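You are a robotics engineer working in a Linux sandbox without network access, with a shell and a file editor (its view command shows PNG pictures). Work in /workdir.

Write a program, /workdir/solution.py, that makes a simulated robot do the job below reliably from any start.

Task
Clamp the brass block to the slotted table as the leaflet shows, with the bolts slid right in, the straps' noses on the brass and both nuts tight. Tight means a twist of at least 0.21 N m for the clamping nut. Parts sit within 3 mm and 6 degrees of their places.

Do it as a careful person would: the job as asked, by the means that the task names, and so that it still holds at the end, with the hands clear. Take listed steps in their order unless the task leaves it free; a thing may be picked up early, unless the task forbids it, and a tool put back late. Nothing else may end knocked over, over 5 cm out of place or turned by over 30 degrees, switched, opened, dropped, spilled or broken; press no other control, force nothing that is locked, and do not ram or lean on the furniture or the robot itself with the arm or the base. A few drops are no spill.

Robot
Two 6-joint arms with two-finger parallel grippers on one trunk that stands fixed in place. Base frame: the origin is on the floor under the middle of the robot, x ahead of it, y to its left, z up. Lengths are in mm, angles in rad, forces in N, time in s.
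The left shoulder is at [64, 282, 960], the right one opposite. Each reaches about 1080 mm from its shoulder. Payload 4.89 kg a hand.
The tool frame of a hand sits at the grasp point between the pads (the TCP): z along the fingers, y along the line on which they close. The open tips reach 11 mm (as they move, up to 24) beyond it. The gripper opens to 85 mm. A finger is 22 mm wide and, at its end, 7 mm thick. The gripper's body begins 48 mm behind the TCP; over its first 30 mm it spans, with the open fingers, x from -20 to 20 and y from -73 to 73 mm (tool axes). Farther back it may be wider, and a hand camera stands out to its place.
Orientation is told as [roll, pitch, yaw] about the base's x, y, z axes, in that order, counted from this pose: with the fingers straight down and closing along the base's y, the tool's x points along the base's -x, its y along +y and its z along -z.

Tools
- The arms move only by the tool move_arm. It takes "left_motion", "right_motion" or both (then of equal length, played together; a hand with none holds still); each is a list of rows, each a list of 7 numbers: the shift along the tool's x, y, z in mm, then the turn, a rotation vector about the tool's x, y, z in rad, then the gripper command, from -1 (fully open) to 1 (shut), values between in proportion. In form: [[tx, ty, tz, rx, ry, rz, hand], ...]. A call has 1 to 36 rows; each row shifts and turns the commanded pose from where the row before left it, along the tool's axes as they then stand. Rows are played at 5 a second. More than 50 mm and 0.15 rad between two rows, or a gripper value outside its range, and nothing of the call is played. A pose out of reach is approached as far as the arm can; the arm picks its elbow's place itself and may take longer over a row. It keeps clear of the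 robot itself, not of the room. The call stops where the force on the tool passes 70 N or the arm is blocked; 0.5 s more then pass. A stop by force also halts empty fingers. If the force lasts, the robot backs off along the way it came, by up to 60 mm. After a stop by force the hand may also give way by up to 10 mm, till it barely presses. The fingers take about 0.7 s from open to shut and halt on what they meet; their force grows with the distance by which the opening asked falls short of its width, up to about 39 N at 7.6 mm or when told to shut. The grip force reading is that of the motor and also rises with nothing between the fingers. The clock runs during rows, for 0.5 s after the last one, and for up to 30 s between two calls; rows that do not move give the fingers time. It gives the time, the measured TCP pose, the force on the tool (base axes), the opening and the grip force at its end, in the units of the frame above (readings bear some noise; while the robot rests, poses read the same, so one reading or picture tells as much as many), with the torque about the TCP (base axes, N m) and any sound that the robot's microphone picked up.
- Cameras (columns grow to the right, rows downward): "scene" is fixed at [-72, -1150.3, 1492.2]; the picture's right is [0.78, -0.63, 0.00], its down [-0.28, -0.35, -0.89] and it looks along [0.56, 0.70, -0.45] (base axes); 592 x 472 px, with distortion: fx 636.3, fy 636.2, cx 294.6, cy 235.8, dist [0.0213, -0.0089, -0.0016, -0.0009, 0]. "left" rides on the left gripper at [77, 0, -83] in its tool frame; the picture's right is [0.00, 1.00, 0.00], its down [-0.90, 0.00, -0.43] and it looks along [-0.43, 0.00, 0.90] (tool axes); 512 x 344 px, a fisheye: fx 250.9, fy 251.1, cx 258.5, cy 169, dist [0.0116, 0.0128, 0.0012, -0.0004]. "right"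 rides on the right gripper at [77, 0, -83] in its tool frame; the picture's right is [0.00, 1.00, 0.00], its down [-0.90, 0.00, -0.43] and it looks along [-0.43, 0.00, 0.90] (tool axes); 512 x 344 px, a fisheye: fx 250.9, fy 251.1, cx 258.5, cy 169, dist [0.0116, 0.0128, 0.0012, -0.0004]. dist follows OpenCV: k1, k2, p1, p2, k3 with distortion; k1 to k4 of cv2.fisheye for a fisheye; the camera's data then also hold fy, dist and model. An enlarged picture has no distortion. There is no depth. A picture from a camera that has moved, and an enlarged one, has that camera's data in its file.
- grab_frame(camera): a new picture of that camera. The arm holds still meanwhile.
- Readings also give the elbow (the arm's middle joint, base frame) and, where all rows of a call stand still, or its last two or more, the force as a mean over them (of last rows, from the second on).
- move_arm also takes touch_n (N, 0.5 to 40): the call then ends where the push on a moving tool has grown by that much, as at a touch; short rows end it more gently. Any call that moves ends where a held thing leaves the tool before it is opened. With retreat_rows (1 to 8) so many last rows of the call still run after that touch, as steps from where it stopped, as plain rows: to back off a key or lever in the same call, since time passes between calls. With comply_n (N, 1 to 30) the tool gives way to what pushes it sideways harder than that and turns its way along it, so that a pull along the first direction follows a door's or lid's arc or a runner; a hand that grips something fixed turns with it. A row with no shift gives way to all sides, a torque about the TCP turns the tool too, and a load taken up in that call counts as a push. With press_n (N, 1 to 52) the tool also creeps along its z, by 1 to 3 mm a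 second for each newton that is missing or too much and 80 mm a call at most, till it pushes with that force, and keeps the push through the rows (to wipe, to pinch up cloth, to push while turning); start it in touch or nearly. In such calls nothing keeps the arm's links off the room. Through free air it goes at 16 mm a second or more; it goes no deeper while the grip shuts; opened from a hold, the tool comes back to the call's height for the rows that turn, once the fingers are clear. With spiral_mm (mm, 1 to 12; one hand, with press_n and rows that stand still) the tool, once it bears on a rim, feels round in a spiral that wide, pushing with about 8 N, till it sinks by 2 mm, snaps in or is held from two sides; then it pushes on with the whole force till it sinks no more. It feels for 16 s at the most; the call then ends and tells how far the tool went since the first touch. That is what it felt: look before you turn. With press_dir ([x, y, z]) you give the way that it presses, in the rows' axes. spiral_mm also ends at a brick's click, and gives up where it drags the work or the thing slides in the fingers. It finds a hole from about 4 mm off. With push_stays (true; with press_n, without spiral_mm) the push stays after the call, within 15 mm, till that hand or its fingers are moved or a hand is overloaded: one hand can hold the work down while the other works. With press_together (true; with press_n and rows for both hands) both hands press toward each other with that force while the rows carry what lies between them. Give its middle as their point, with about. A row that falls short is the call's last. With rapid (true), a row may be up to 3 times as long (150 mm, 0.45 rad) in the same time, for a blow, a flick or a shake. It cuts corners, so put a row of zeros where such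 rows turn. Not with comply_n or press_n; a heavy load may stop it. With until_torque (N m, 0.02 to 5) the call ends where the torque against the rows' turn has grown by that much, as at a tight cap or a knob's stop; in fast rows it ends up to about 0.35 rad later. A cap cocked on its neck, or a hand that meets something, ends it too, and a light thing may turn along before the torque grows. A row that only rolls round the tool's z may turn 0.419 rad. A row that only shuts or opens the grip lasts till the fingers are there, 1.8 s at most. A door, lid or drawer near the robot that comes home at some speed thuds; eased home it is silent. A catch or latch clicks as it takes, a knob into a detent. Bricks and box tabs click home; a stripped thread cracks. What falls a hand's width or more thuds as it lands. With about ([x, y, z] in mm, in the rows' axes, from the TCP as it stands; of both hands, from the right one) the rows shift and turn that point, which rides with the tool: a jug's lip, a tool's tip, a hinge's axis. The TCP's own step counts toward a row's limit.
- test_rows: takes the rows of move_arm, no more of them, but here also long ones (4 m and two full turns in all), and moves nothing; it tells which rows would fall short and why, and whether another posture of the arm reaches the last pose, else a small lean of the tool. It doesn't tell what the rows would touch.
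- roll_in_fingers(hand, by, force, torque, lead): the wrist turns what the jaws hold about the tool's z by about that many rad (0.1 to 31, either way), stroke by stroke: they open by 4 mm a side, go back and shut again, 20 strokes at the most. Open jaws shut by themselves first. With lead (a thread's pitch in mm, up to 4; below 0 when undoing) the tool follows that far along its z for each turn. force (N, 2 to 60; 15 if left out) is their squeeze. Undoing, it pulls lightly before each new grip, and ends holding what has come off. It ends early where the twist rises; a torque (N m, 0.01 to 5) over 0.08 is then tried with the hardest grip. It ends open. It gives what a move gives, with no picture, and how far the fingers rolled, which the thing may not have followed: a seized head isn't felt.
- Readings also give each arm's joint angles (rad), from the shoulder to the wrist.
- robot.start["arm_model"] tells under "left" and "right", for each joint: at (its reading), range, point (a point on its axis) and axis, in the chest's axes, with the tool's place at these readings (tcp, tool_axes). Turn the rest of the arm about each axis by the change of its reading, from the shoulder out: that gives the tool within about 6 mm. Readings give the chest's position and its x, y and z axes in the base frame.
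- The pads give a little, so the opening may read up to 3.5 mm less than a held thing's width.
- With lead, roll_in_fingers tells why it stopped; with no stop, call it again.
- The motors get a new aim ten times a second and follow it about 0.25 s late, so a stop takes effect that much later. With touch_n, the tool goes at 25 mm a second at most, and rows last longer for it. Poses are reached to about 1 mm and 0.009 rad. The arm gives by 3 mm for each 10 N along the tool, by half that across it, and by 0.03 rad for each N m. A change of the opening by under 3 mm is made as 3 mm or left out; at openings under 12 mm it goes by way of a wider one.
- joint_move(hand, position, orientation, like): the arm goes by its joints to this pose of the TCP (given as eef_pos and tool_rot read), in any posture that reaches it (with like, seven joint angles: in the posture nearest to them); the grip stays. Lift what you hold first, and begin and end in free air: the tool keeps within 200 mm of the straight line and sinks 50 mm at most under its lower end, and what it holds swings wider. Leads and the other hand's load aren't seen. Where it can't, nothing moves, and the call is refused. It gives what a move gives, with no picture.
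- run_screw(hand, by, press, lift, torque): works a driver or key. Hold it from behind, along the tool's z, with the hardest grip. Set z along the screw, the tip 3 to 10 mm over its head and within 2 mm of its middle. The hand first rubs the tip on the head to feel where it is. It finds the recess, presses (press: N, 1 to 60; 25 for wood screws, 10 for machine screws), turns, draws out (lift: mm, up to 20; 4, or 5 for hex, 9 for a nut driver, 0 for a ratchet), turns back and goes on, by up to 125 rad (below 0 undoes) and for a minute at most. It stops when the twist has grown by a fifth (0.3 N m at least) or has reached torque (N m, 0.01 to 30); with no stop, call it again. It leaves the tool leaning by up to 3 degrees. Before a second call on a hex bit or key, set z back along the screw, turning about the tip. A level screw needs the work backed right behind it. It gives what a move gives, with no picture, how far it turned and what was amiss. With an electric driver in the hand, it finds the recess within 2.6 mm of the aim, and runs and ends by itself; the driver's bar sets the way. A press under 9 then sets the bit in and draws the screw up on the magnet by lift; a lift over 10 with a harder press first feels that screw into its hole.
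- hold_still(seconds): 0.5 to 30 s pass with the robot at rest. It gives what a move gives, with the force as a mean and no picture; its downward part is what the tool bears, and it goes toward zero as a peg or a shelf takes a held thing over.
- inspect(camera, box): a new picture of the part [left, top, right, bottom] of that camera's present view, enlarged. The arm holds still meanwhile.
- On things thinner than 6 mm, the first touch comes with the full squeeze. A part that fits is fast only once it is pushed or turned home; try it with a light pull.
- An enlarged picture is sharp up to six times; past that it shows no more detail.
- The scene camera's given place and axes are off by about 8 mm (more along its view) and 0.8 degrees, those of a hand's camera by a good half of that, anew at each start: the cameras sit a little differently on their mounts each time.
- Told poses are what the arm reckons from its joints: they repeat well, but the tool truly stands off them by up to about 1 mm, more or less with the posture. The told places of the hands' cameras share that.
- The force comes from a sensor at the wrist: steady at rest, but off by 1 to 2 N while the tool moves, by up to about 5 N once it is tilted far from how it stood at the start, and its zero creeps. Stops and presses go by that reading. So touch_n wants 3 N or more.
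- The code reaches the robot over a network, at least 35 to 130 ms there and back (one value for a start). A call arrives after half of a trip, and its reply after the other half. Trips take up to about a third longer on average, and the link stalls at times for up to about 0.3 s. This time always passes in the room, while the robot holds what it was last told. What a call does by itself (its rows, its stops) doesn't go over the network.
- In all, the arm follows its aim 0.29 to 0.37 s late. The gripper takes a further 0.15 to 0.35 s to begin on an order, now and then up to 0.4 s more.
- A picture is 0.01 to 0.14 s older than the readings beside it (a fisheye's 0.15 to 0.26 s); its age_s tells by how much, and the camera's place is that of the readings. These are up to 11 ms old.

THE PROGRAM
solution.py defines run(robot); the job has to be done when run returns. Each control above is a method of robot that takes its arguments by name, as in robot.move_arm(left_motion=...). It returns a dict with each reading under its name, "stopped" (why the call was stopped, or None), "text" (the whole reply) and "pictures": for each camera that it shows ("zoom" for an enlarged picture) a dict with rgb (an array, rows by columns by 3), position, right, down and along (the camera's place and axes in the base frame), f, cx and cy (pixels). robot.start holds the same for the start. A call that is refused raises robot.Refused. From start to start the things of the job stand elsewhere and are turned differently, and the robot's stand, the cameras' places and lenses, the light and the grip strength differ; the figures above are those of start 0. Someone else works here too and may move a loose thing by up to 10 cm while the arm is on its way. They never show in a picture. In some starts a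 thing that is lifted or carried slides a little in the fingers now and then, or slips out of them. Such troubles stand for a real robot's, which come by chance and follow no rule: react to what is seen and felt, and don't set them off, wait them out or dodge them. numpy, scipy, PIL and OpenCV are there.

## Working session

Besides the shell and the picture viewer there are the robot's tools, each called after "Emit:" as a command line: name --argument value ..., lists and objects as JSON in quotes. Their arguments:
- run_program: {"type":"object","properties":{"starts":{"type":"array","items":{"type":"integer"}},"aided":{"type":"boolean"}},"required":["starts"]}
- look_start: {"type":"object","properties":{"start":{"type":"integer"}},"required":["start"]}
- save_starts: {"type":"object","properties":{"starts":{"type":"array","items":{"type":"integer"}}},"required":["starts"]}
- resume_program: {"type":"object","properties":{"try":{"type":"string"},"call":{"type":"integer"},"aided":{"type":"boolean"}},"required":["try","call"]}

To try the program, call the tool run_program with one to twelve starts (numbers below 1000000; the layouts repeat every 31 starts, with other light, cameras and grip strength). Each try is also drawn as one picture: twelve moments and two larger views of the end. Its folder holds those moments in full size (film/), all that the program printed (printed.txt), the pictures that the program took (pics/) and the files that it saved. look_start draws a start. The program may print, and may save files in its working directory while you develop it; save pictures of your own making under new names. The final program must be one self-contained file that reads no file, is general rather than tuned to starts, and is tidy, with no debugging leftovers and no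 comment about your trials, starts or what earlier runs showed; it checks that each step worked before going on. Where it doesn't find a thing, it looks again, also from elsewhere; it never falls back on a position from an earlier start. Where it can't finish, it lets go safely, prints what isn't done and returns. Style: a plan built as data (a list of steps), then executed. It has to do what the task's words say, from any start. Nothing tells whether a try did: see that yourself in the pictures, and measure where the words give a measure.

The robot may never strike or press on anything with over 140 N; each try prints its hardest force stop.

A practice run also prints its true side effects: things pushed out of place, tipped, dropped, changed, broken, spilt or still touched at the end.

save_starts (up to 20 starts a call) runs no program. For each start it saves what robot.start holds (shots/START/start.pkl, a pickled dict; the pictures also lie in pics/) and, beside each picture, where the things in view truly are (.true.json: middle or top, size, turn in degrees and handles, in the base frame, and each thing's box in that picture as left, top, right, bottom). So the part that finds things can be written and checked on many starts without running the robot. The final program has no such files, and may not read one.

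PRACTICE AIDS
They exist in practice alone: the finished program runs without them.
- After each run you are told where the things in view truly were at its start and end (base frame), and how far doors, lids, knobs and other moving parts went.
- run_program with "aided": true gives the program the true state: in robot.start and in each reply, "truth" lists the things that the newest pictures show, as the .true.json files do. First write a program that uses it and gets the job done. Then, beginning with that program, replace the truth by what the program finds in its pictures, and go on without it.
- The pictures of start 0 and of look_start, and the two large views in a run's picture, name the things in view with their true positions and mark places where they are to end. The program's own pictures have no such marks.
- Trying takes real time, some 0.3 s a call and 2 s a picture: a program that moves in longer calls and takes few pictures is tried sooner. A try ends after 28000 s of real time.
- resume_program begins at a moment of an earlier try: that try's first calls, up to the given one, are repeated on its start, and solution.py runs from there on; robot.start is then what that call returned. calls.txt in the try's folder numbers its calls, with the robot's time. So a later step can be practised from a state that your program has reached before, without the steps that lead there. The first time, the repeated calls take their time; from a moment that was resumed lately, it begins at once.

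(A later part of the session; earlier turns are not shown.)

```bash
cd /workdir; cat src/10_shapes.py src/30_arm.py
```

```text
# ------------------------------------------------------------------ the things of the job

TABLE_HEIGHT, SLOT_DEPTH, BOARD_HEIGHT = 26.0, 11.7, 9.0
NEST_FLOOR, PACK_HEIGHT, STRAP_HEIGHT = 10.7, 24.7, 9.9
BOLT_LENGTH, NUT_COLLAR, NUT_HEIGHT = 59.0, 4.0, 13.0
MARK_ALONG, MARK_ACROSS = 82.0, 21.0


def table_shape():
    """Origin in the middle of the top, x along the slot."""
    end, side, pocket, mouth, slot, stop = 126.8, 49.9, 97.0, 12.9, 5.4, 39.1
    solids = [Solid(box((-end, end), (-side, side), (-TABLE_HEIGHT, -SLOT_DEPTH))),
              Solid(box((-stop, stop), (-side, side), (-TABLE_HEIGHT, 0)))]
    edges = []
    for s in (1, -1):
        pin = Solid(lathe([(3, 0), (3, 6.6), (1.6, 8)], 24 * s))
        solids += [pin, Solid(box((-end, end), (mouth * s, side * s), (-TABLE_HEIGHT, 0))),
                   Solid(box((-pocket, pocket), (slot * s, side * s), (-4, 0)))]
        rim = [(end, side), (end, mouth), (pocket, mouth), (pocket, slot), (stop, slot), (stop, -slot),
               (pocket, -slot), (pocket, -mouth), (end, -mouth), (end, -side), (-end, -side)]
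        edges += edges_of(pin) + drawn([(x * s, y * s, 0) for x, y in rim], closed=False)
        edges.append(((end * s, -mouth, -SLOT_DEPTH), (end * s, mouth, -SLOT_DEPTH), Z, Z))
        for t in (1, -1):
            x, y = MARK_ALONG * s, MARK_ACROSS * t
            edges += drawn(oblong(x - 10, x + 10, y - 2.5, y + 2.5, 0))
    return Shape(solids, edges, 2.0)


def board_shape():
    """Origin in the middle of the top; two pairs of rails stand on it."""
    rails = [Solid(box((x - 11, x + 11), (y - 3.3, y + 3.3), (0, 5))) for x in (62, 128) for y in (50, 70)]
    slab = Solid(box((-170, 170), (-92, 92), (-BOARD_HEIGHT, 0)))
    return Shape([slab] + rails, drawn(oblong(-170, 170, -92, 92, 0)) + edges_of(*rails), 3.0)


def leaflet_shape():
    """Origin at the sheet's lower corner nearest the table, x towards its back."""
    wedge = Solid(np.vstack([box((0, 193), (0, -420), (0,)), box((135, 141), (0, -420), (265,))]))
    return Shape([wedge], edges_of(wedge), 5.0)


def bolt_shape():
    """Origin under the head, which slides along x and is bevelled for that."""
    head = Solid(np.vstack([box((-8, 8), (-10.7, 10.7), (0, 7.5)), box((-11, 11), (-8.7, 8.7), (0, 5.95))]))
    shank = Solid(lathe([(3.95, 7.5), (3.95, BOLT_LENGTH - 1.5), (3, BOLT_LENGTH)]))
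    return Shape([head, shank], edges_of(head, shank), 1.2)


def plate_shape():
    solids = [Solid(box((-38, 38), (-27, 27), (0, NEST_FLOOR)))]
    edges = edges_of(Solid(box((-38, 38), (-27, 27), (0, 14.7))))
    edges += drawn(oblong(-32.55, 32.55, -22.55, 22.55, NEST_FLOOR))
    for s in (1, -1):
        solids += [Solid(box((32.55 * s, 38 * s), (-27, 27), (0, 14.2))),
                   Solid(box((-38, 38), (22.55 * s, 27 * s), (0, 14.2)))]
        edges += drawn(circle(3.33, NEST_FLOOR, 24 * s, 16)) + drawn(circle(3.33, 0, 24 * s, 16), -Z)
    return Shape(solids, edges, 1.6)


def brass_shape():
    block = Solid(box((-31.8, 31.8), (-21.8, 21.8), (-6.85, 6.85)))
    return Shape([block], edges_of(block), 1.6)


def heel_shape():
    """Origin under the body, from where the tenon, which runs along x, stands out."""
    body = Solid(box((-9.87, 9.87), (-14.85, 14.85), (0, 24.6)))
    tenon = Solid(np.vstack([box((-9.87, 9.87), (-4.9, 4.9), (-2.65, 1)), box((-9.87, 9.87), (-3.8, 3.8), (-3.75,))]))
    edges = [edge for edge in edges_of(tenon) if min(edge[0][2], edge[1][2]) < 0]
    edges += [((-9.87, y, 0), (9.87, y, 0), -Z, np.sign(y) * Y) for y in (-4.9, 4.9)]
    return Shape([body, tenon], edges_of(body) + edges, 1.1)


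def strap_shape():
    """Origin under the hole, the nose towards x."""
    bar = Solid(np.vstack([box((-37.9, 14.2), (-11.9, 11.9), (0, 9.8)), box((28.9,), (-8, 8), (0, 3.9))]))
    return Shape([bar], edges_of(bar) + drawn(circle(4.42, 9.8)) + drawn(circle(4.42, 0), -Z), 1.4)


def nut_shape():
    """Origin under the collar on which the knurled wheel stands."""
    wheel = Solid(lathe([(14.2, NUT_COLLAR), (14.75, NUT_COLLAR + 0.6), (14.75, NUT_HEIGHT - 0.6),
                         (14.2, NUT_HEIGHT)], sides=48))
    collar = Solid(lathe([(8, 0), (8, NUT_COLLAR)]))
    rings = drawn(circle(14.4, NUT_HEIGHT, sides=48)) + drawn(circle(4.42, NUT_HEIGHT))
    flank = edges_of(Solid(lathe([(14.7, NUT_COLLAR + 0.3), (14.7, NUT_HEIGHT - 0.3)], sides=48)))
    flank = [edge for edge in flank if min(edge[0][2], edge[1][2]) < NUT_HEIGHT - 1]
    return Shape([wheel, collar], rings + flank + edges_of(collar) + drawn(circle(4.42, 0), -Z), 1.4)


# name; shape; colour; how many; turns about z that look alike; the directions in it that can point up,
# the proper one first; how far it may lean on an edge; the point and the (axis, width) pairs to grip it
# by; and how far past that point the fingertips may go
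Kind = namedtuple("Kind", "name shape colour count alike rests lean grip_point grips depths")


def round_grips(width):
    return [(level(a), width) for a in np.radians(np.arange(0, 180, 15))]


TABLE, BOARD, LEAFLET = table_shape(), board_shape(), leaflet_shape()
BOLT = Kind("slot bolt", bolt_shape(), "black", 2, 2,
            [Z] + [unit(v - 0.13 * Z) for v in (X, Y)], 0, (0, 0, 30), round_grips(7.9), (12, 6, 2, 0, -2))
PLATE = Kind("nest plate", plate_shape(), "blue", 1, 2,
             [Z, -Z], 0.2, (0, 0, 7.3), [(Y, 54), (X, 76)], (4.5, 2.5, 0.5, -1.5))
BRASS = Kind("brass block", brass_shape(), "brass", 1, 2,
             [Z, Y], 0.2, (0, 0, 0), [(Y, 44), (X, 64)], (4, 1.5, 0, -1.5))
HEEL = Kind("heel block", heel_shape(), "red", 2, 2,
            [Z, X, Y, -Z], 0.35, (0, 0, 12.3), [(Y, 30), (X, 20)], (6, 3, 0, -3))
STRAP = Kind("strap clamp", strap_shape(), "black", 2, 1,
             [Z, Y, -Y, -Z], 0, (-7, 0, 4.9), [(Y, 24), (X, 67), (Z, 10)], (3, 1.5, 0))
NUT = Kind("clamping nut", nut_shape(), "steel", 2, 24,
           [Z, unit(Z + 0.45 * X), unit(Z + X), X, -Z], 0, (0, 0, 8.5), round_grips(29) + [(Z, 13)], (5.5, 3.5, 1.5, 0, -1.5))
KINDS = (PLATE, HEEL, BRASS, STRAP, NUT, BOLT)


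def fingertip(gap):
    """How far the tips stand beyond the TCP at this opening."""
    return float(np.interp(gap, (0, 17, 30.5, 42.4, 51.3, 64.5, 85.3), (24.1, 24.2, 23.6, 22.4, 20.9, 17.8, 11)))


def hand_shape(gap):
    """What the hand hides from its own camera."""
    tip, inner = fingertip(gap), gap / 2 - 0.3
    solids = [Solid(box((-20, 20), (-45, 45), (-120, -48)))]
    for s in (1, -1):
        solids += [Solid(box((-11.5, 11.5), (inner * s, (inner + 8.5) * s), (tip - 40, tip + 0.5))),
                   Solid(box((-8.5, 8.5), (inner * s, (inner + 15) * s), (tip - 40, tip - 5))),
                   Solid(np.vstack([box((-17, 17), (inner * s, (inner + 33) * s), (tip - 37, tip - 55)),
                                    box((-20, 20), (5 * s, 76 * s), (-90,))]))]
    return Shape(solids, [], 1.0)


# ------------------------------------------------------------------ room to move

class Terrain:
    """The height of whatever stands on the bench, on a grid of 1 mm."""

    def __init__(self, bench, bodies, least=0.0):
        self.bench = bench
        self.top = np.zeros(AREA_SIZE, np.float32) + np.float32(bench + least)
        for shape, T in bodies:
            for solid in shape.solids:
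                self.add(solid, T)
        self.near, self.middling, self.far = (cv2.dilate(self.top, np.ones((n, n))) for n in (3, 8, 21))

    def add(self, solid, T):
        corners = apply(T, solid.corners)
        low, high = self.cell(corners.min(0)), self.cell(corners.max(0)) + 1
        x, y = np.meshgrid(*(np.arange(low[k], high[k]) + AREA_CORNER[k] for k in (0, 1)), indexing="ij")
        roof, floor = np.full(x.shape, corners[:, 2].max()), np.full(x.shape, corners[:, 2].min())
        normals = solid.planes[:, :3] @ T[:3, :3].T
        for n, d in zip(normals, solid.planes[:, 3] - normals @ T[:3, 3]):
            z = -(n[0] * x + n[1] * y + d) / (n[2] if abs(n[2]) > 1e-6 else 1e-6)
            roof, floor = (np.minimum(roof, z), floor) if n[2] > -1e-6 else (roof, np.maximum(floor, z))
        patch = self.top[low[0]:high[0], low[1]:high[1]]
        np.maximum(patch, np.where(roof >= floor, roof, self.bench), out=patch)

    def cell(self, points):
        return np.clip(np.rint(points[..., :2] - AREA_CORNER).astype(int), 0, np.array(AREA_SIZE) - 1)

    def above(self, points, heights):
        cell = self.cell(points)
        return points[..., 2] - heights[cell[..., 0], cell[..., 1]]

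    def room(self, tools, points, heights):
        """For each of the poses, how far the lowest of these points of it stays over the heights."""
        placed = points @ tools[:, :3, :3].transpose(0, 2, 1) + tools[:, None, :3, 3]
        return self.above(placed, heights).min(1)


def finger_points(width, gap):
    """The fingers' ends in the tool frame, as they shut from gap to width."""
    tip = fingertip(width)
    pad = [(x, tip) for x in (-7, -3.5, 0, 3.5, 7)]
    pad += [(x * s, tip - back) for s in (1, -1) for x, back in ((9.8, 1.2), (11, 4), (11, 9), (11, 16), (11, 26))]
    rib = [(x, tip - back) for x in (-7.5, -2.5, 2.5, 7.5) for back in (6, 14, 26)]
    points = [(x, y, z) for x, z in pad for y in np.linspace(width / 2 + 1, gap / 2 + 7, 4)]
    points += [(x, gap / 2 + y, z) for x, z in rib for y in (10.5, 13.5)]
    return np.vstack([points, np.array(points) * (1, -1, 1)])


def body_points(gap):
    """The rest of the hand with its camera, and the wrist up to its last joint."""
    knuckles = box((-15, 0, 15), np.linspace(-1, 1, 7) * (gap / 2 + 12), (fingertip(gap) - 38,))
    knuckles = knuckles[np.abs(knuckles[:, 1]) > gap / 2 - 1]
    return np.vstack([knuckles, box((-15, 0, 15), np.linspace(-1, 1, 7) * (gap / 2 + 32), (fingertip(gap) - 50,)),
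                      box((-20, 0, 20), np.linspace(-1, 1, 9) * (64 + gap / 8), (-70, -95)),
                      box((66, 88), (-20, 0, 20), (-80,)), box((99,), (-20, 0, 20), (-100,)),
                      box((50,), (0,), (-110,)), box((-55, -38), (-18, 0, 18), (-80, -120)),
                      lathe([(39, z) for z in range(-95, -190, -18)], sides=14),
                      lathe([(48, z) for z in range(-195, -300, -20)], sides=16)])


# ------------------------------------------------------------------ an arm

UPPER_ARM, FOREARM, WRIST_SIDE, WRIST_LINK, HAND_LENGTH = 425.0, 392.2, 133.3, 100.0, 242.0
ROLL_LIMIT, OPEN, SHUT, CLEAR, HOVER = 2.88, 85.0, 0.0, 32.0, 50.0
Posture = namedtuple("Posture", "slack roll wrist wrist_axis")


class Arm:
    """One arm: its reach, the pose that it was last told, its fingers and its camera."""

    def __init__(self, robot, side):
        self.robot, self.side = robot, side
        self.sign = 1 if side == "right" else -1
        self.state = robot.start
        self.base = np.add(self.state["arm_model"][side]["point"][0], self.state["chest position"])
        self.aim, self.opening, self.gains = self.tool, OPEN, np.ones(3)
        self.lens = self.state["pictures"][side]
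        axes = np.array([self.lens[k] for k in ("right", "down", "along")]).T
        self.mount = inv(self.tool) @ pose(spin(rotvec(axes)), self.lens["position"])
        self.home = pose(np.diag([-1.0, 1, -1]), self.base + (440, 20 * self.sign, 110))

    @property
    def tool(self):
        R = Rotation.from_euler("xyz", self.state[self.side + "_tool_rot"]).as_matrix()
        return pose(R @ np.diag([-1.0, 1, -1]), self.state[self.side + "_eef_pos"])

    @property
    def gap(self):
        return self.state[self.side + "_finger_gap"]

    @property
    def force(self):
        return np.array(self.state[self.side + "_contact_force"])

    @property
    def twist(self):
        """The torque with which the work resists a clockwise turn, as seen from above."""
        return self.state[self.side + "_wrist_torque"][2]

    def call(self, control, **arguments):
        try:
            return getattr(self.robot, control)(**arguments)
        except self.robot.Refused as refusal:
            raise Trouble(f"{control} was refused ({refusal})") from refusal

    def posture(self, tools):
        """For each pose: the reach to spare, the last joint's angle and where the wrist's first joint is."""
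        z = tools[:, :3, 2]
        centre = tools[:, :3, 3] - HAND_LENGTH * z - self.base
        far = np.maximum(np.linalg.norm(centre[:, :2], axis=1), WRIST_SIDE)
        a = np.arctan2(centre[:, 1], centre[:, 0]) - self.sign * np.arcsin(WRIST_SIDE / far)
        across = np.c_[-np.sin(a), np.cos(a), np.zeros(len(a))]
        link = unit(np.cross(z, across))
        wrist = centre - WRIST_LINK * link - self.sign * WRIST_SIDE * across
        slack = UPPER_ARM + FOREARM - np.linalg.norm(wrist, axis=1)
        roll = np.arctan2((tools[:, :3, 1] * link).sum(1), -(tools[:, :3, 0] * link).sum(1))
        return Posture(slack, roll, wrist + self.base, self.sign * across)

    def reaches(self, tools, spare=7.0):
        posture = self.posture(tools)
        return (posture.slack > spare) & (np.abs(posture.roll) < ROLL_LIMIT)

    def nearest(self, T, spare=12.0):
        """T, drawn in towards the arm's foot as far as its reach demands."""
        short = max(spare - self.posture(T[None]).slack[0], 0)
        return shifted(T, -1.1 * short * unit((T[:3, 3] - self.base) * (1, 1, 0)))

    def body_room(self, terrain, tools, gap):
        """How far the hand's body and the wrist stay over the terrain, beyond a safe margin."""
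        posture = self.posture(tools)
        along = np.arange(-50, 190, 18)[:, None] * posture.wrist_axis[:, None] + posture.wrist[:, None]
        wrist = along[:, :, None] + lathe([(25, -52), (55, -20)], sides=6)
        return np.minimum(terrain.room(tools, body_points(gap), terrain.far) - 6,
                          terrain.above(wrist, terrain.far).min((1, 2)) - 12)

    def between(self, start, end, step=30.0, turn=0.13):
        """Poses from start to end, the last joint going the way that its range allows."""
        ends = np.array([start, end])
        rolls = self.posture(ends).roll
        tip = rotvec(aligning(start[:3, 2], end[:3, 2]))
        swing = max(np.linalg.norm(offset(start, end)[3:]), abs(rolls[1] - rolls[0]) + np.linalg.norm(tip))
        count = int(max(np.linalg.norm(offset(start, end)[:3]) / step, swing / turn)) + 1
        shares = np.arange(1, count + 1) / count
        path = np.array([pose(spin(tip * s) @ start[:3, :3], start[:3, 3] * (1 - s) + end[:3, 3] * s) for s in shares])
        missing = rolls[0] + (rolls[1] - rolls[0]) * shares - self.posture(path).roll
        return np.array([T @ pose(spin(Z * a)) for T, a in zip(path, missing)])

    def route(self, terrain, end, load=None, clear=10.0):
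        """A way from here to end that keeps the hand, and the load (points in the tool frame), clear."""
        path = np.concatenate([[self.aim], self.between(self.aim, end, 10.0, 0.06)])
        gap = max(self.gap, self.opening)
        points = finger_points(gap, gap) if load is None else np.vstack([finger_points(gap, gap), load])
        for _ in range(6):
            room = np.minimum(terrain.room(path, points, terrain.far) - clear, self.body_room(terrain, path, gap))
            lift = np.maximum(-room, 0)
            apart = np.abs(np.arange(len(path))[:, None] - np.arange(len(path)))
            path[:, 2, 3] += (lift - 4.0 * np.maximum(apart - 2, 0)).max(1)
            short = np.maximum(4 - self.posture(path).slack, 0)
            if short.max() < 0.5:
                return np.concatenate([path, [end]])
            path[:, :3, 3] -= (1.3 * short)[:, None] * unit((path[:, :3, 3] - self.base) * (1, 1, 0))
        raise Trouble("there is no clear way within reach")

    def follow(self, path, step=24.0, turn=0.12, still=0, **options):
        """Plays the poses as rows, with some still ones at the end; says why it stopped, if it did."""
        poses = [self.aim]
        for k, T in enumerate(path):
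            onward = offset(poses[-1], path[min(k + 1, len(path) - 1)])
            corner = k + 1 == len(path) or angle(offset(poses[-1], T)[:3], offset(T, path[k + 1])[:3]) > 0.3
            if corner or np.linalg.norm(onward[:3]) > step or np.linalg.norm(onward[3:]) > turn:
                last, move = poses[-1], offset(poses[-1], T)
                count = int(max(np.linalg.norm(move[:3]) / step, np.linalg.norm(move[3:]) / turn) - 1e-6) + 1
                poses += [nudged(last, move * (i + 1) / count) for i in range(count)]
        poses += [poses[-1]] * still
        for first in range(0, len(poses) - 1, 36):
            stopped = self.play(poses[first:first + 37], **options)
            if stopped:
                return stopped
        return None

    def play(self, poses, **options):
        moves = [inv(a) @ b for a, b in zip(poses, poses[1:])]
        command = 1 - 2 * self.opening / OPEN
        rows = [np.r_[m[:3, 3], rotvec(m[:3, :3]), command].tolist() for m in moves]
        self.state = self.call("move_arm", **{self.side + "_motion": rows}, **options)
        self.aim = poses[-1]
        if self.state["stopped"]:
            fine = [nudged(a, offset(a, b) * s) for a, b in zip(poses, poses[1:]) for s in np.linspace(0, 1, 12)]
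            self.aim = min(fine, key=self.distance)
        if self.distance(self.aim) > 4 or "now the measured" in (self.state["stopped"] or ""):
            self.aim = self.tool
        return self.state["stopped"]

    def distance(self, T):
        """How far the tool is from T, with a turn counted at 100 mm."""
        return np.linalg.norm(offset(self.tool, T) * (1, 1, 1, 100, 100, 100))

    def steer(self, T):
        """Goes to T through free air, and makes up for what the tool then stands off it."""
        self.follow([T], step=12, turn=0.06, still=3)
        for _ in range(2):
            miss = offset(self.tool, T)
            if np.linalg.norm(miss[:3]) > 0.35 or np.linalg.norm(miss[3:]) > 0.006:
                self.follow([nudged(self.aim, miss)], still=2)
        self.aim = T

    def press(self, force, **options):
        """Pushes straight down with that force."""
        down = (-Z @ self.aim[:3, :3]).tolist()
        self.play([self.aim] * 8, press_n=force, press_dir=down, **options)
        self.aim = self.tool

    def withdraw(self):
        """Draws the hand back along its fingers."""
        path = [self.nearest(backed(self.aim, back), spare) for back, spare in ((15, 0), (CLEAR, 6), (HOVER, 12))]
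        self.follow(path, step=12, still=2)

    def set_fingers(self, opening):
        self.opening = float(np.clip(opening, SHUT, OPEN))
        self.play([self.aim] * 2)
        self.rest()

    def rest(self, seconds=0.5):
        self.state = self.call("hold_still", seconds=seconds)

    def picture(self, point, radius):
        """An enlarged picture of what lies within radius of the point."""
        self.rest()
        tool = self.tool
        x, y, z = apply(inv(tool @ self.mount), point)
        off = max(np.hypot(x, y), 1e-6)
        scale = self.lens["f"] * np.arctan2(off, z) / off
        size = np.array(self.lens["rgb"].shape[1::-1])
        half = np.clip(self.lens["f"] * np.arctan2(radius, np.hypot(off, z)), 42, 160)
        middle = np.clip((self.lens["cx"] + x * scale, self.lens["cy"] + y * scale),
                         (half, 0.6 * half), size - (half, 0.6 * half))
        corners = np.r_[middle - (half, 0.6 * half), middle + (half, 0.6 * half)]
        zoom = self.call("inspect", camera=self.side, box=[int(c) for c in corners])["pictures"]["zoom"]
        return View(zoom, tool @ self.mount, [(hand_shape(self.gap), tool)], self.gains)

    def viewpoint(self, point, distance, tilt, bearing):
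        """The pose at which the camera looks at the point from afar, tilt off the vertical towards bearing."""
        along = np.sin(tilt) * level(bearing) - np.cos(tilt) * Z
        right = level(bearing + np.pi / 2)
        return pose(np.c_[right, np.cross(along, right), along], point - distance * along) @ inv(self.mount)
```

```bash
cd /workdir; cat src/40_scene.py src/50_planning.py
```

```text
# ------------------------------------------------------------------ what stands where

CLUTTER_HEIGHT, STRAY, SURE = 12.0, 170.0, 0.45
# (distance, tilt, turn from the arm's own bearing) of the camera
CALIBRATING = ((300, 0.5, -1.4), (290, 0.8, -0.3), (280, 0.12, 0), (200, 0.5, 0.4), (300, 0.5, 1.4))
STUDYING = ((185, 0.52, -0.8), (185, 0.52, 0.8), (200, 0.15, 0), (200, 0.85, 0))
OVERSEEING = ((240, 0.4, -1.2), (240, 0.4, 0), (240, 0.4, 1.2))
SEARCHING = (((340, 0.5, -0.4), (340, 0.5, 0.4)), ((280, 0.2, 0), (280, 0.6, -1.2), (280, 0.6, 1.2)))


class Part:
    """A part of the job. T is None while its pose isn't known, last is where it was last known to be,
    and seat names the step that it serves."""

    def __init__(self, kind):
        self.kind, self.T, self.last, self.seat = kind, None, None, None

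    @property
    def middle(self):
        return apply(self.T, self.kind.shape.middle)


class Scene:
    """What stands where on the bench, as the hand cameras tell it."""

    def __init__(self, robot):
        self.arms = Arm(robot, "right"), Arm(robot, "left")
        self.table = self.board = self.leaflet = None
        self.bench = min(arm.tool[2, 3] for arm in self.arms) - 250
        self.parts = [Part(kind) for kind in KINDS for _ in range(kind.count)]
        self.clutter = np.zeros(AREA_SIZE, np.float32)
        self.bare = np.zeros(GRID.shape[:2], bool)
        self.refuted = {kind.name: [] for kind in KINDS}

    def screens(self, *but):
        """The bodies that can hide something."""
        bodies = [(TABLE, self.table), (LEAFLET, self.leaflet)]
        bodies += [(part.kind.shape, part.T) for part in self.parts if part not in but]
        return [(shape, T) for shape, T in bodies if T is not None]

    def terrain(self, *but, least=0.0, clutter=True):
        board = [] if self.board is None else [(BOARD, self.board)]
        return Terrain(self.bench, self.screens(*but) + board, np.maximum(self.clutter * clutter, least))

    def move_table(self, T):
        """Takes T as the table's pose, with all that is seated on it."""
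        for part in self.parts:
            if part.seat:
                part.T = T @ inv(self.table) @ part.T
        self.table = T

    def travel(self, arm, end, held=None, load=None):
        """Takes the hand to end, over all that stands there or might have been put there."""
        for other in self.arms:
            if other is not arm and other.distance(other.home) > 5:
                self.park(other)
        loose = [part for part in self.parts if part is not held and part.seat is None]
        tallest = max([BOLT_LENGTH if part.kind is BOLT else 30.0 for part in loose], default=0.0)
        path = arm.route(self.terrain(held, least=BOARD_HEIGHT + tallest), end, load)
        stopped = arm.follow(path, still=2)
        if stopped:
            raise Trouble(f"the {arm.side} arm was stopped on its way ({stopped})")

    def park(self, arm):
        arm.follow(arm.route(self.terrain(least=80.0), arm.home))

    def arm_for(self, point):
        """The right arm, which works at the table, unless the point is much nearer to the left one."""
        right, left = (np.linalg.norm((point - arm.base)[:2]) for arm in self.arms)
        return self.arms[int(right > 930 and left < right)]

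    def look(self, arm, point, radius, stances):
        """Pictures of the point, from as near to each stance as the arm can get."""
        terrain, views = self.terrain(), []
        arm.opening = OPEN
        for stance in stances:
            changes = box((-20, 0, 30, 70, 130), (-0.2, 0, 0.15, 0.3, 0.5), np.arange(-6, 7) * 0.25)
            changes = changes[np.argsort(np.linalg.norm(changes / (110, 0.45, 1), axis=1))]
            tools = np.array([arm.viewpoint(point, distance, tilt, turn + heading(point - arm.base))
                              for distance, tilt, turn in stance + changes])
            clear = np.minimum(arm.body_room(terrain, tools, OPEN),
                               terrain.room(tools, finger_points(OPEN, OPEN), terrain.far) - 12) > 0
            for tool in tools[clear & arm.reaches(tools, 20)]:
                eye = (tool @ arm.mount)[:3, 3]
                around = apply(inv(self.leaflet), point + circle(20, 0, sides=6))
                if not LEAFLET.hides(around, apply(inv(self.leaflet), eye), 2.0).any():
                    self.travel(arm, tool)
                    views.append(arm.picture(point, radius))
                    break
        return views

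    def sweep(self, arm, ahead, sides):
        """Pictures from high up, where the hand is clear of all on the bench."""
        views = []
        for side in sides:
            tool = pose(spin(-0.12 * Y) @ arm.home[:3, :3], (ahead, side, arm.home[2, 3] + 30))
            for other in self.arms:
                if other is not arm:
                    other.follow(other.between(other.aim, other.home))
            arm.follow(arm.between(arm.aim, tool), still=2)
            views.append(arm.picture(apply(tool @ arm.mount, (0, -50, 400)), 240))
        return views

    def search(self, name, arm, sides, finder):
        """Sweeps, from further places too, till the finder is sure; gives the pose and the views."""
        views = []
        for ahead, aside in ((700, 0), (620, -80), (740, 80)):
            views += self.sweep(arm, ahead, np.add(sides, aside))
            fit = finder(views)
            if fit and fit.score > SURE:
                return fit.T, views
        raise Trouble(f"the {name} is not to be seen")

    def settle_camera(self, arm, shape, T, radius, earlier):
        """Finds how the camera truly sits on the hand, from all round a known body; gives that body's pose."""
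        views = self.look(arm, T[:3, 3], radius, CALIBRATING)
        correction, fit = calibrate(shape, T, views + earlier, [(LEAFLET, self.leaflet)])
        if fit.score < SURE:
            raise Trouble(f"the {arm.side} camera's pictures do not agree")
        arm.mount = arm.mount @ correction
        return aligned(fit.T, Z, Z), views + earlier

    def survey(self):
        """Finds the table, the leaflet, the board and the parts."""
        right, left = self.arms
        self.table, views = self.search("slotted table", right, (-60, -220, -380), find_table)
        self.bench = self.table[2, 3] - TABLE_HEIGHT
        self.leaflet, more = self.search("leaflet", right, (self.table[1, 3] - 200,),
                                         lambda more: find_leaflet(views + more, self.bench, self.table))
        self.table, near = self.settle_camera(right, TABLE, self.table, 170, views + more)
        self.bench = self.table[2, 3] - TABLE_HEIGHT
        self.leaflet = (find_leaflet(views + more, self.bench, self.table) or Fit(self.leaflet, 0, 0, 0)).T
        self.park(right)
        self.board, views = self.search("board", left, (300, 160, 20), lambda views: find_board(views, self.bench))
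        self.board, far = self.settle_camera(left, BOARD, self.board, 230, views)
        self.board[2, 3] = self.bench + BOARD_HEIGHT
        near += self.look(right, apply(self.board, (0, 0, 0)) * 0.6 + self.table[:3, 3] * 0.4, 230, [(380, 0.55, 0)])
        for arm, views in ((right, near), (left, far)):
            arm.gains = wood_gains(views, self.board)
            views[:] = [view.painted(view.rgb * arm.gains) for view in views]
        self.find_parts(near + far)
        self.map_bench(near + far)

    def find_parts(self, views, area=None):
        """Looks in the views for the parts whose pose isn't known: by colour, or by edges all over the area."""
        terrain = self.terrain(*[part for part in self.parts if part.seat is None], clutter=False)
        for kind in KINDS:
            missing = [part for part in self.parts if part.kind is kind and part.T is None]
            if not missing:
                continue
            screens = self.screens()
            if area is None:
                places = [spot for spot in spots(kind, views, self.bench, screens[1:]) if self.astray(spot) < STRAY]
                places.sort(key=lambda spot: self.astray(spot) > 70)
            else:
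                places = comb(kind, views, area + np.outer(10 - terrain.above(area, terrain.top), Z), terrain, screens)
            fits = []
            for spot in places[:14]:
                fit = recognise(kind, views, spot, terrain, screens)
                if fit:
                    share = colour_share(kind, fit.T, facing(views, spot, screens), screens)
                    fits.append(fit._replace(score=fit.score * ramp(share, 0.2, 0.55)))
            for fit in sorted(fits, key=lambda fit: self.astray(fit.T[:3, 3]) / 700 - fit.score):
                middle = apply(fit.T, kind.shape.middle)
                taken = [part for part in self.parts if part.T is not None
                         and part.kind.shape.outside(apply(inv(part.T), middle)) < 3]
                refuted = [place for place in self.refuted[kind.name] if np.linalg.norm(place - middle) < 12]
                if missing and fit.score > 0.4 and not taken and len(refuted) < 2:
                    missing.pop().T = fit.T

    def astray(self, point):
        """How far the point is from the board and the table."""
        point = np.r_[point[:2], self.bench + 5]
        return max(0, min(BOARD.outside(apply(inv(self.board), point)), TABLE.outside(apply(inv(self.table), point))))

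    def map_bench(self, views):
        """Notes where the bench is bare, and where other things lie on it."""
        mat, seen = overhead(views, coloured(views, "mat"), self.bench + 2, self.screens() + [(BOARD, self.board)])
        other = cv2.morphologyEx((seen & (mat < 0.35)).astype(np.uint8), cv2.MORPH_OPEN, np.ones((3, 3)))
        on_board = BOARD.solids[0].outside(apply(inv(self.board), np.dstack([GRID, mat * 0 + self.bench + 4]))) < 3
        self.clutter = CLUTTER_HEIGHT * np.kron(other & ~on_board, np.ones((2, 2), np.float32))
        self.bare = on_board | (seen & (other == 0))

    def free_places(self, terrain, kind):
        """Bare, flat places within the reach of both arms where a part of this kind has room."""
        top, square = terrain.top[::2, ::2], np.ones((3, 3))
        flat = (cv2.dilate(top, square) - cv2.erode(top, square) < 0.5) & (top < self.bench + BOARD_HEIGHT + 0.5)
        room = CELL * cv2.distanceTransform((flat & self.bare).astype(np.uint8), cv2.DIST_L2, 5)
        far = np.max([np.linalg.norm(GRID - arm.base[:2], axis=2) for arm in self.arms], axis=0)
        merit = np.minimum(room, kind.shape.radius + 30) - 0.2 * np.maximum(far, 800)
        merit[room < kind.shape.solids[0].radius + 5] = -np.inf
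        for _ in range(3):
            cell = np.unravel_index(merit.argmax(), merit.shape)
            if np.isfinite(merit[cell]):
                yield np.r_[GRID[cell], top[cell]]
            merit[np.linalg.norm(GRID - GRID[cell], axis=2) < 45] = -np.inf

    def avoid(self, place):
        self.bare &= np.linalg.norm(GRID - place[:2], axis=2) > 30

    def find_again(self, kind):
        """Searches ever more widely, till all parts of this kind are found."""
        lost = [part for part in self.parts if part.kind is kind and part.T is None]
        for views, area in self.searches([part.last for part in lost if part.last is not None]):
            self.find_parts(views)
            if area is not None:
                self.find_parts(views, area)
            if all(part.T is not None for part in self.parts if part.kind is kind):
                return

    def searches(self, places):
        """Gives the views of one search after the other, each with the area to comb in them."""
        for place in places:
            point = np.r_[place[:2], self.bench + 20]
            yield self.look(self.arm_for(point), point, 135, OVERSEEING), point + lattice(70, 70)
        yield self.look_around(SEARCHING[0]), None
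        yield self.look_along(self.table, (-65, 65)), apply(self.table, lattice(140, 60))
        yield self.look_along(self.board, (-115, 0, 115)), apply(self.board, lattice(180, 100))
        yield self.look_around(SEARCHING[1]), None

    def look_along(self, T, offsets):
        points = [apply(T, (x, 0, 15)) for x in offsets]
        return [view for point in sorted(points, key=lambda point: -point[1])
                for view in self.look(self.arm_for(point), point, 105 if T is self.table else 135, OVERSEEING)]

    def look_around(self, stances):
        """Views of the whole work place, in which the table and the board are checked and the loose parts forgotten."""
        middles = [apply(self.board, (x, 0, 0)) for x in (-110, 110)] + [self.table[:3, 3]]
        views = [view for middle in sorted(middles, key=lambda point: -point[1])
                 for view in self.look(self.arm_for(middle), middle, 260, stances)]
        self.move_table(self.located(TABLE, self.table, views, self.screens()[1:], find_table))
        self.board = self.located(BOARD, self.board, views, self.screens()[:2],
                                  lambda views: find_board(views, self.bench))
        for part in self.parts:
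            if part.seat is None:
                part.T = None
        self.find_parts(views)
        self.map_bench(views)
        return views

    def located(self, shape, T, views, screens, finder):
        """The pose of the table or the board, which is searched for if it no longer shows at T."""
        if refine(shape, T, views, (2, 1), (T, np.eye(3), (0.3, 0.3, 0.3, 1e-3, 1e-3, 2e-3)), screens).score > SURE:
            return T
        fit = finder(views)
        if not fit or fit.score < SURE:
            return T
        found = shifted(aligned(fit.T, Z, Z), (T[2, 3] - fit.T[2, 3]) * Z)
        return found @ pose(spin(Z * np.pi * (found[:3, 0] @ T[:3, 0] < 0)))

    def resting(self, part, T, views):
        """The pose made exact by what the part lies on: level where it nearly is, and down on the ground."""
        shape, spreads = part.kind.shape, np.array([5, 5, 5, 0.1, 0.1, 0.1])
        for own in np.vstack([np.eye(3), -np.eye(3)]):
            if angle(T[:3, :3] @ own, Z) < 0.045:
                T, spreads[3:5] = aligned(T, own, Z), 1e-4
        terrain = self.terrain(part, clutter=False)
        gap = terrain.above(apply(T, shape.points), cv2.erode(terrain.top, np.ones((3, 3)))).min()
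        if abs(gap) < 2.5:
            T, spreads[2] = shifted(T, -gap * Z), 0.02
        return refine(shape, T, views, (1, 0.7), (T, np.eye(3), spreads), self.screens(part)).T

    def study(self, part):
        """Measures a loose part from near by."""
        kind, spot = part.kind, apply(part.T, part.kind.shape.solids[0].middle)
        arm, views = self.arm_for(spot), []
        terrain, screens = self.terrain(part), self.screens(part)
        for stances in (STUDYING[:2], STUDYING[2:]):
            views += self.look(arm, part.middle, kind.shape.radius + 22, stances)
            fit = recognise(kind, views, spot, terrain, screens, [part.T])
            if fit and fit.score > SURE and (fit.T[2, 2] > 0.97 or len(views) > 2):
                part.T = self.resting(part, refine(kind.shape, fit.T, views, (1, 0.7), screens=screens).T, views)
                part.last = part.middle
                return
        self.refuted[kind.name].append(part.middle)
        part.last = part.middle if part.last is None else part.last
        part.T = None
        raise Trouble(f"the {kind.name} is not where it was")


# ------------------------------------------------------------------ choosing how to take a part

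RELEASE_PLAY, STEEPEST = 6.5, 0.96
SLANTS = [*range(-165, 181, 15), -22.5, -7.5, 7.5, 22.5]
# the tool's poses in the part's frame, the widths gripped, the openings to come with, and what each costs
Grasps = namedtuple("Grasps", "tools widths openings costs")
Move = namedtuple("Move", "cost arm grasp width opening end final")


def pinched(kind, tool, width):
    """How far the pads reach over what they grip, and the opening that just passes what lies between them."""
    x, y, z = apply(inv(tool), kind.shape.points).T
    over = np.minimum(fingertip(width) - z, 2 * (11.5 - np.abs(x)))
    y, over = y[over > 0], over[over > 0]
    if len(y) < 8 or np.ptp(y) < 0.85 * width:
        return 0.0, OPEN
    return min(over[y > y.max() - 0.3].max(), over[y < y.min() + 0.3].max()), 2 * np.abs(y).max()


@functools.cache
def grasps_of(name):
    kind = next(kind for kind in KINDS if kind.name == name)
    rows = []
    for (axis, width), slant, depth, aside in itertools.product(kind.grips, SLANTS, kind.depths, (0, -5.5, 5.5)):
        if aside and (not 25 < slant % 90 < 65 or depth < kind.depths[1]):
            continue
        approach = spin(axis * np.radians(slant)) @ (-Z if abs(axis[2]) < 0.5 else X)
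        place = kind.grip_point + approach * (depth - fingertip(width)) + aside * np.cross(axis, approach)
        tools = [pose(np.c_[np.cross(y, approach), y, approach], place) for y in (axis, -axis)]
        bite, _ = pinched(kind, tools[0], width)
        for play in (14, 7):
            opening = min(width + play, OPEN)
            if bite > 2.4 and kind.shape.outside(apply(tools[0], finger_points(width, opening))).min() > 0:
                cost = (0.3 * (kind.depths[0] - depth) + 3 * ramp(bite, 7, 2.4) + 0.05 * abs(aside) + (play < 10)
                        + 0.7 * (width != kind.grips[0][1]))
                rows += [(tool, width, opening, cost) for tool in tools]
    return Grasps(*map(np.array, zip(*rows)))


def loose_grasps(kind, T):
    """Grasps that are only roughly square to the part, which settles in the jaws as they shut."""
    square, rows = grasps_of(kind.name), []
    twists = (0,) if len(kind.grips) > 3 else (-0.4, -0.2, 0, 0.2, 0.4)
    for tool, width, opening, cost in zip(*square):
        if -(T @ tool)[2, 2] < np.cos(STEEPEST + 0.3) or opening - width < 10:
            continue
        for cant, twist, aside in itertools.product((-0.3, -0.15, 0, 0.15, 0.3), twists, (-6, 0, 6)):
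            tip = fingertip(width) * Z
            askew = tool @ pose(spin(X * cant) @ spin(Z * twist), tip + aside * X) @ pose(p=-tip)
            bite, span = pinched(kind, askew, width)
            if bite > 0:
                rows.append((askew, width, min(3 * np.ceil((span + 4) / 3), OPEN),
                             cost + 8 * abs(cant) + 4 * abs(twist) + 0.2 * abs(aside)))
    return Grasps(*map(np.array, zip(*rows)))


def rated(arm, terrain, tools, widths, openings, wanted=True, backs=(0, 15, CLEAR)):
    """What it costs to bring the hand to each pose along its own axis; infinite where it can't be done."""
    lean = np.arccos(np.clip(-tools[:, 2, 2], -1, 1))
    costs = np.full(len(tools), np.inf)
    for width, opening in set(zip(widths, openings)):
        index = np.flatnonzero((widths == width) & (openings == opening) & (lean < STEEPEST) & wanted)
        fingers = finger_points(width, opening)
        for back in backs:
            index = index[arm.reaches(backed(tools[index], back), 7.0 if back < CLEAR else 1.0)]
            index = index[terrain.room(backed(tools[index], back), fingers, terrain.near) > 0.8]
            index = index[arm.body_room(terrain, backed(tools[index], back), opening) > 0]
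        posture = arm.posture(tools[index])
        cramped = 1.5 * (terrain.room(tools[index], fingers, terrain.middling) < 0)
        costs[index] = (2 * lean[index] ** 2 + 0.06 * posture.roll ** 2 + ramp(posture.slack, 50, 10) + cramped
                        + ramp(arm.body_room(terrain, tools[index], opening), 12, 0))
    return costs


class Planner:
    """Finds the next move of a part towards its seat: straight there, or to a place where it is taken afresh."""

    def __init__(self, scene, part, step, seat, clutter=True):
        self.scene, self.part, self.kind, self.step, self.seat = scene, part, part.kind, step, seat
        self.terrain = scene.terrain(part, clutter=clutter)

    def at_rest(self, arm, T, grasps, wanted=True):
        return rated(arm, self.terrain, T @ grasps.tools, grasps.widths, grasps.openings, wanted)

    def at_seat(self, arm, T, grasps):
        """Covers the seat and the way into it."""
        slant = np.arccos(np.clip(-grasps.tools[:, 2, 2], -1, 1))
        costs = np.where(slant <= self.step.slant, 3 * slant + 2 * (arm.side == "left"), np.inf)
        entry = shifted(T, self.scene.table[:3, :3] @ self.step.entry)
        for station, backs in ((T, (0, 15, CLEAR)), (entry, (0,)), (shifted(entry, (self.step.rise + 5) * Z), (0,))):
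            costs += rated(arm, self.terrain, station @ grasps.tools, grasps.widths, grasps.widths + RELEASE_PLAY,
                           np.isfinite(costs), backs) / 2
        return costs

    def set_down_poses(self, upright):
        kind = self.kind
        ups = [Z] if upright else [up for up in kind.rests if abs(up[2]) < 0.2]
        ups += [up * (-1, -1, 1) for up in ups if not upright and kind.alike > 1]
        yaws = [0.0] if upright and kind.alike > 2 else np.radians(np.arange(0, 360, 30))
        turns = [spin(Z * yaw) @ aligning(up, Z) for up in ups for yaw in yaws]
        lows = [(kind.shape.corners @ R[2]).min() for R in turns]
        return [pose(R, place - (R @ kind.shape.middle) * (1, 1, 0) - low * Z)
                for place in self.scene.free_places(self.terrain, kind) for R, low in zip(turns, lows)]

    def best(self, grasps, first):
        """first holds, for each arm and grasp, the cost of having the part so in hand."""
        arms, onward = self.scene.arms, np.full(first.shape, np.inf)
        for layer in ("seat", "upright", "on its side"):
            if layer == "seat":
                ends = alike_poses(self.kind, self.seat)
                costs = np.array([[self.at_seat(arm, T, grasps) for arm in arms] for T in ends]) + grasps.costs
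            else:
                ends, wanted = self.set_down_poses(layer == "upright"), np.isfinite(first) | np.isfinite(onward)
                if not ends:
                    continue
                costs = np.array([[self.at_rest(arm, T, grasps, some | (layer == "upright"))
                                   for arm, some in zip(arms, wanted)] for T in ends])
                costs += 3 + grasps.costs + (costs + onward).min((1, 2), keepdims=True)
            onward = np.minimum(onward, costs.min(0))
            end, arm, k = np.unravel_index((first + costs).argmin(), costs.shape)
            cost = first[arm, k] + costs[end, arm, k]
            if np.isfinite(cost):
                return Move(cost, arms[arm], grasps.tools[k], grasps.widths[k], grasps.openings[k], ends[end],
                            layer == "seat")
        return None

    def from_rest(self):
        grasps = grasps_of(self.kind.name)
        first = np.array([self.at_rest(arm, self.part.T, grasps) for arm in self.scene.arms])
        return self.best(grasps, first) if np.isfinite(first).any() else None

    def anyhow(self):
        """A move that only gets the part out of a tight place."""
        grasps = loose_grasps(self.kind, self.part.T)
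        costs = np.array([self.at_rest(arm, self.part.T, grasps) for arm in self.scene.arms]) + grasps.costs
        arm, k = np.unravel_index(costs.argmin(), costs.shape)
        if np.isfinite(costs[arm, k]):
            return Move(costs[arm, k], self.scene.arms[arm], grasps.tools[k], grasps.widths[k], grasps.openings[k],
                        None, False)
        return None

    def from_hand(self, arm, grasp, width):
        own = ([grasp], [width], [min(width + RELEASE_PLAY, OPEN)], [0.0])
        grasps = Grasps(*[np.concatenate(pair) for pair in zip(own, grasps_of(self.kind.name))])
        first = np.full((2, len(grasps.tools)), np.inf)
        first[self.scene.arms.index(arm), 0] = 0
        return self.best(grasps, first)
```

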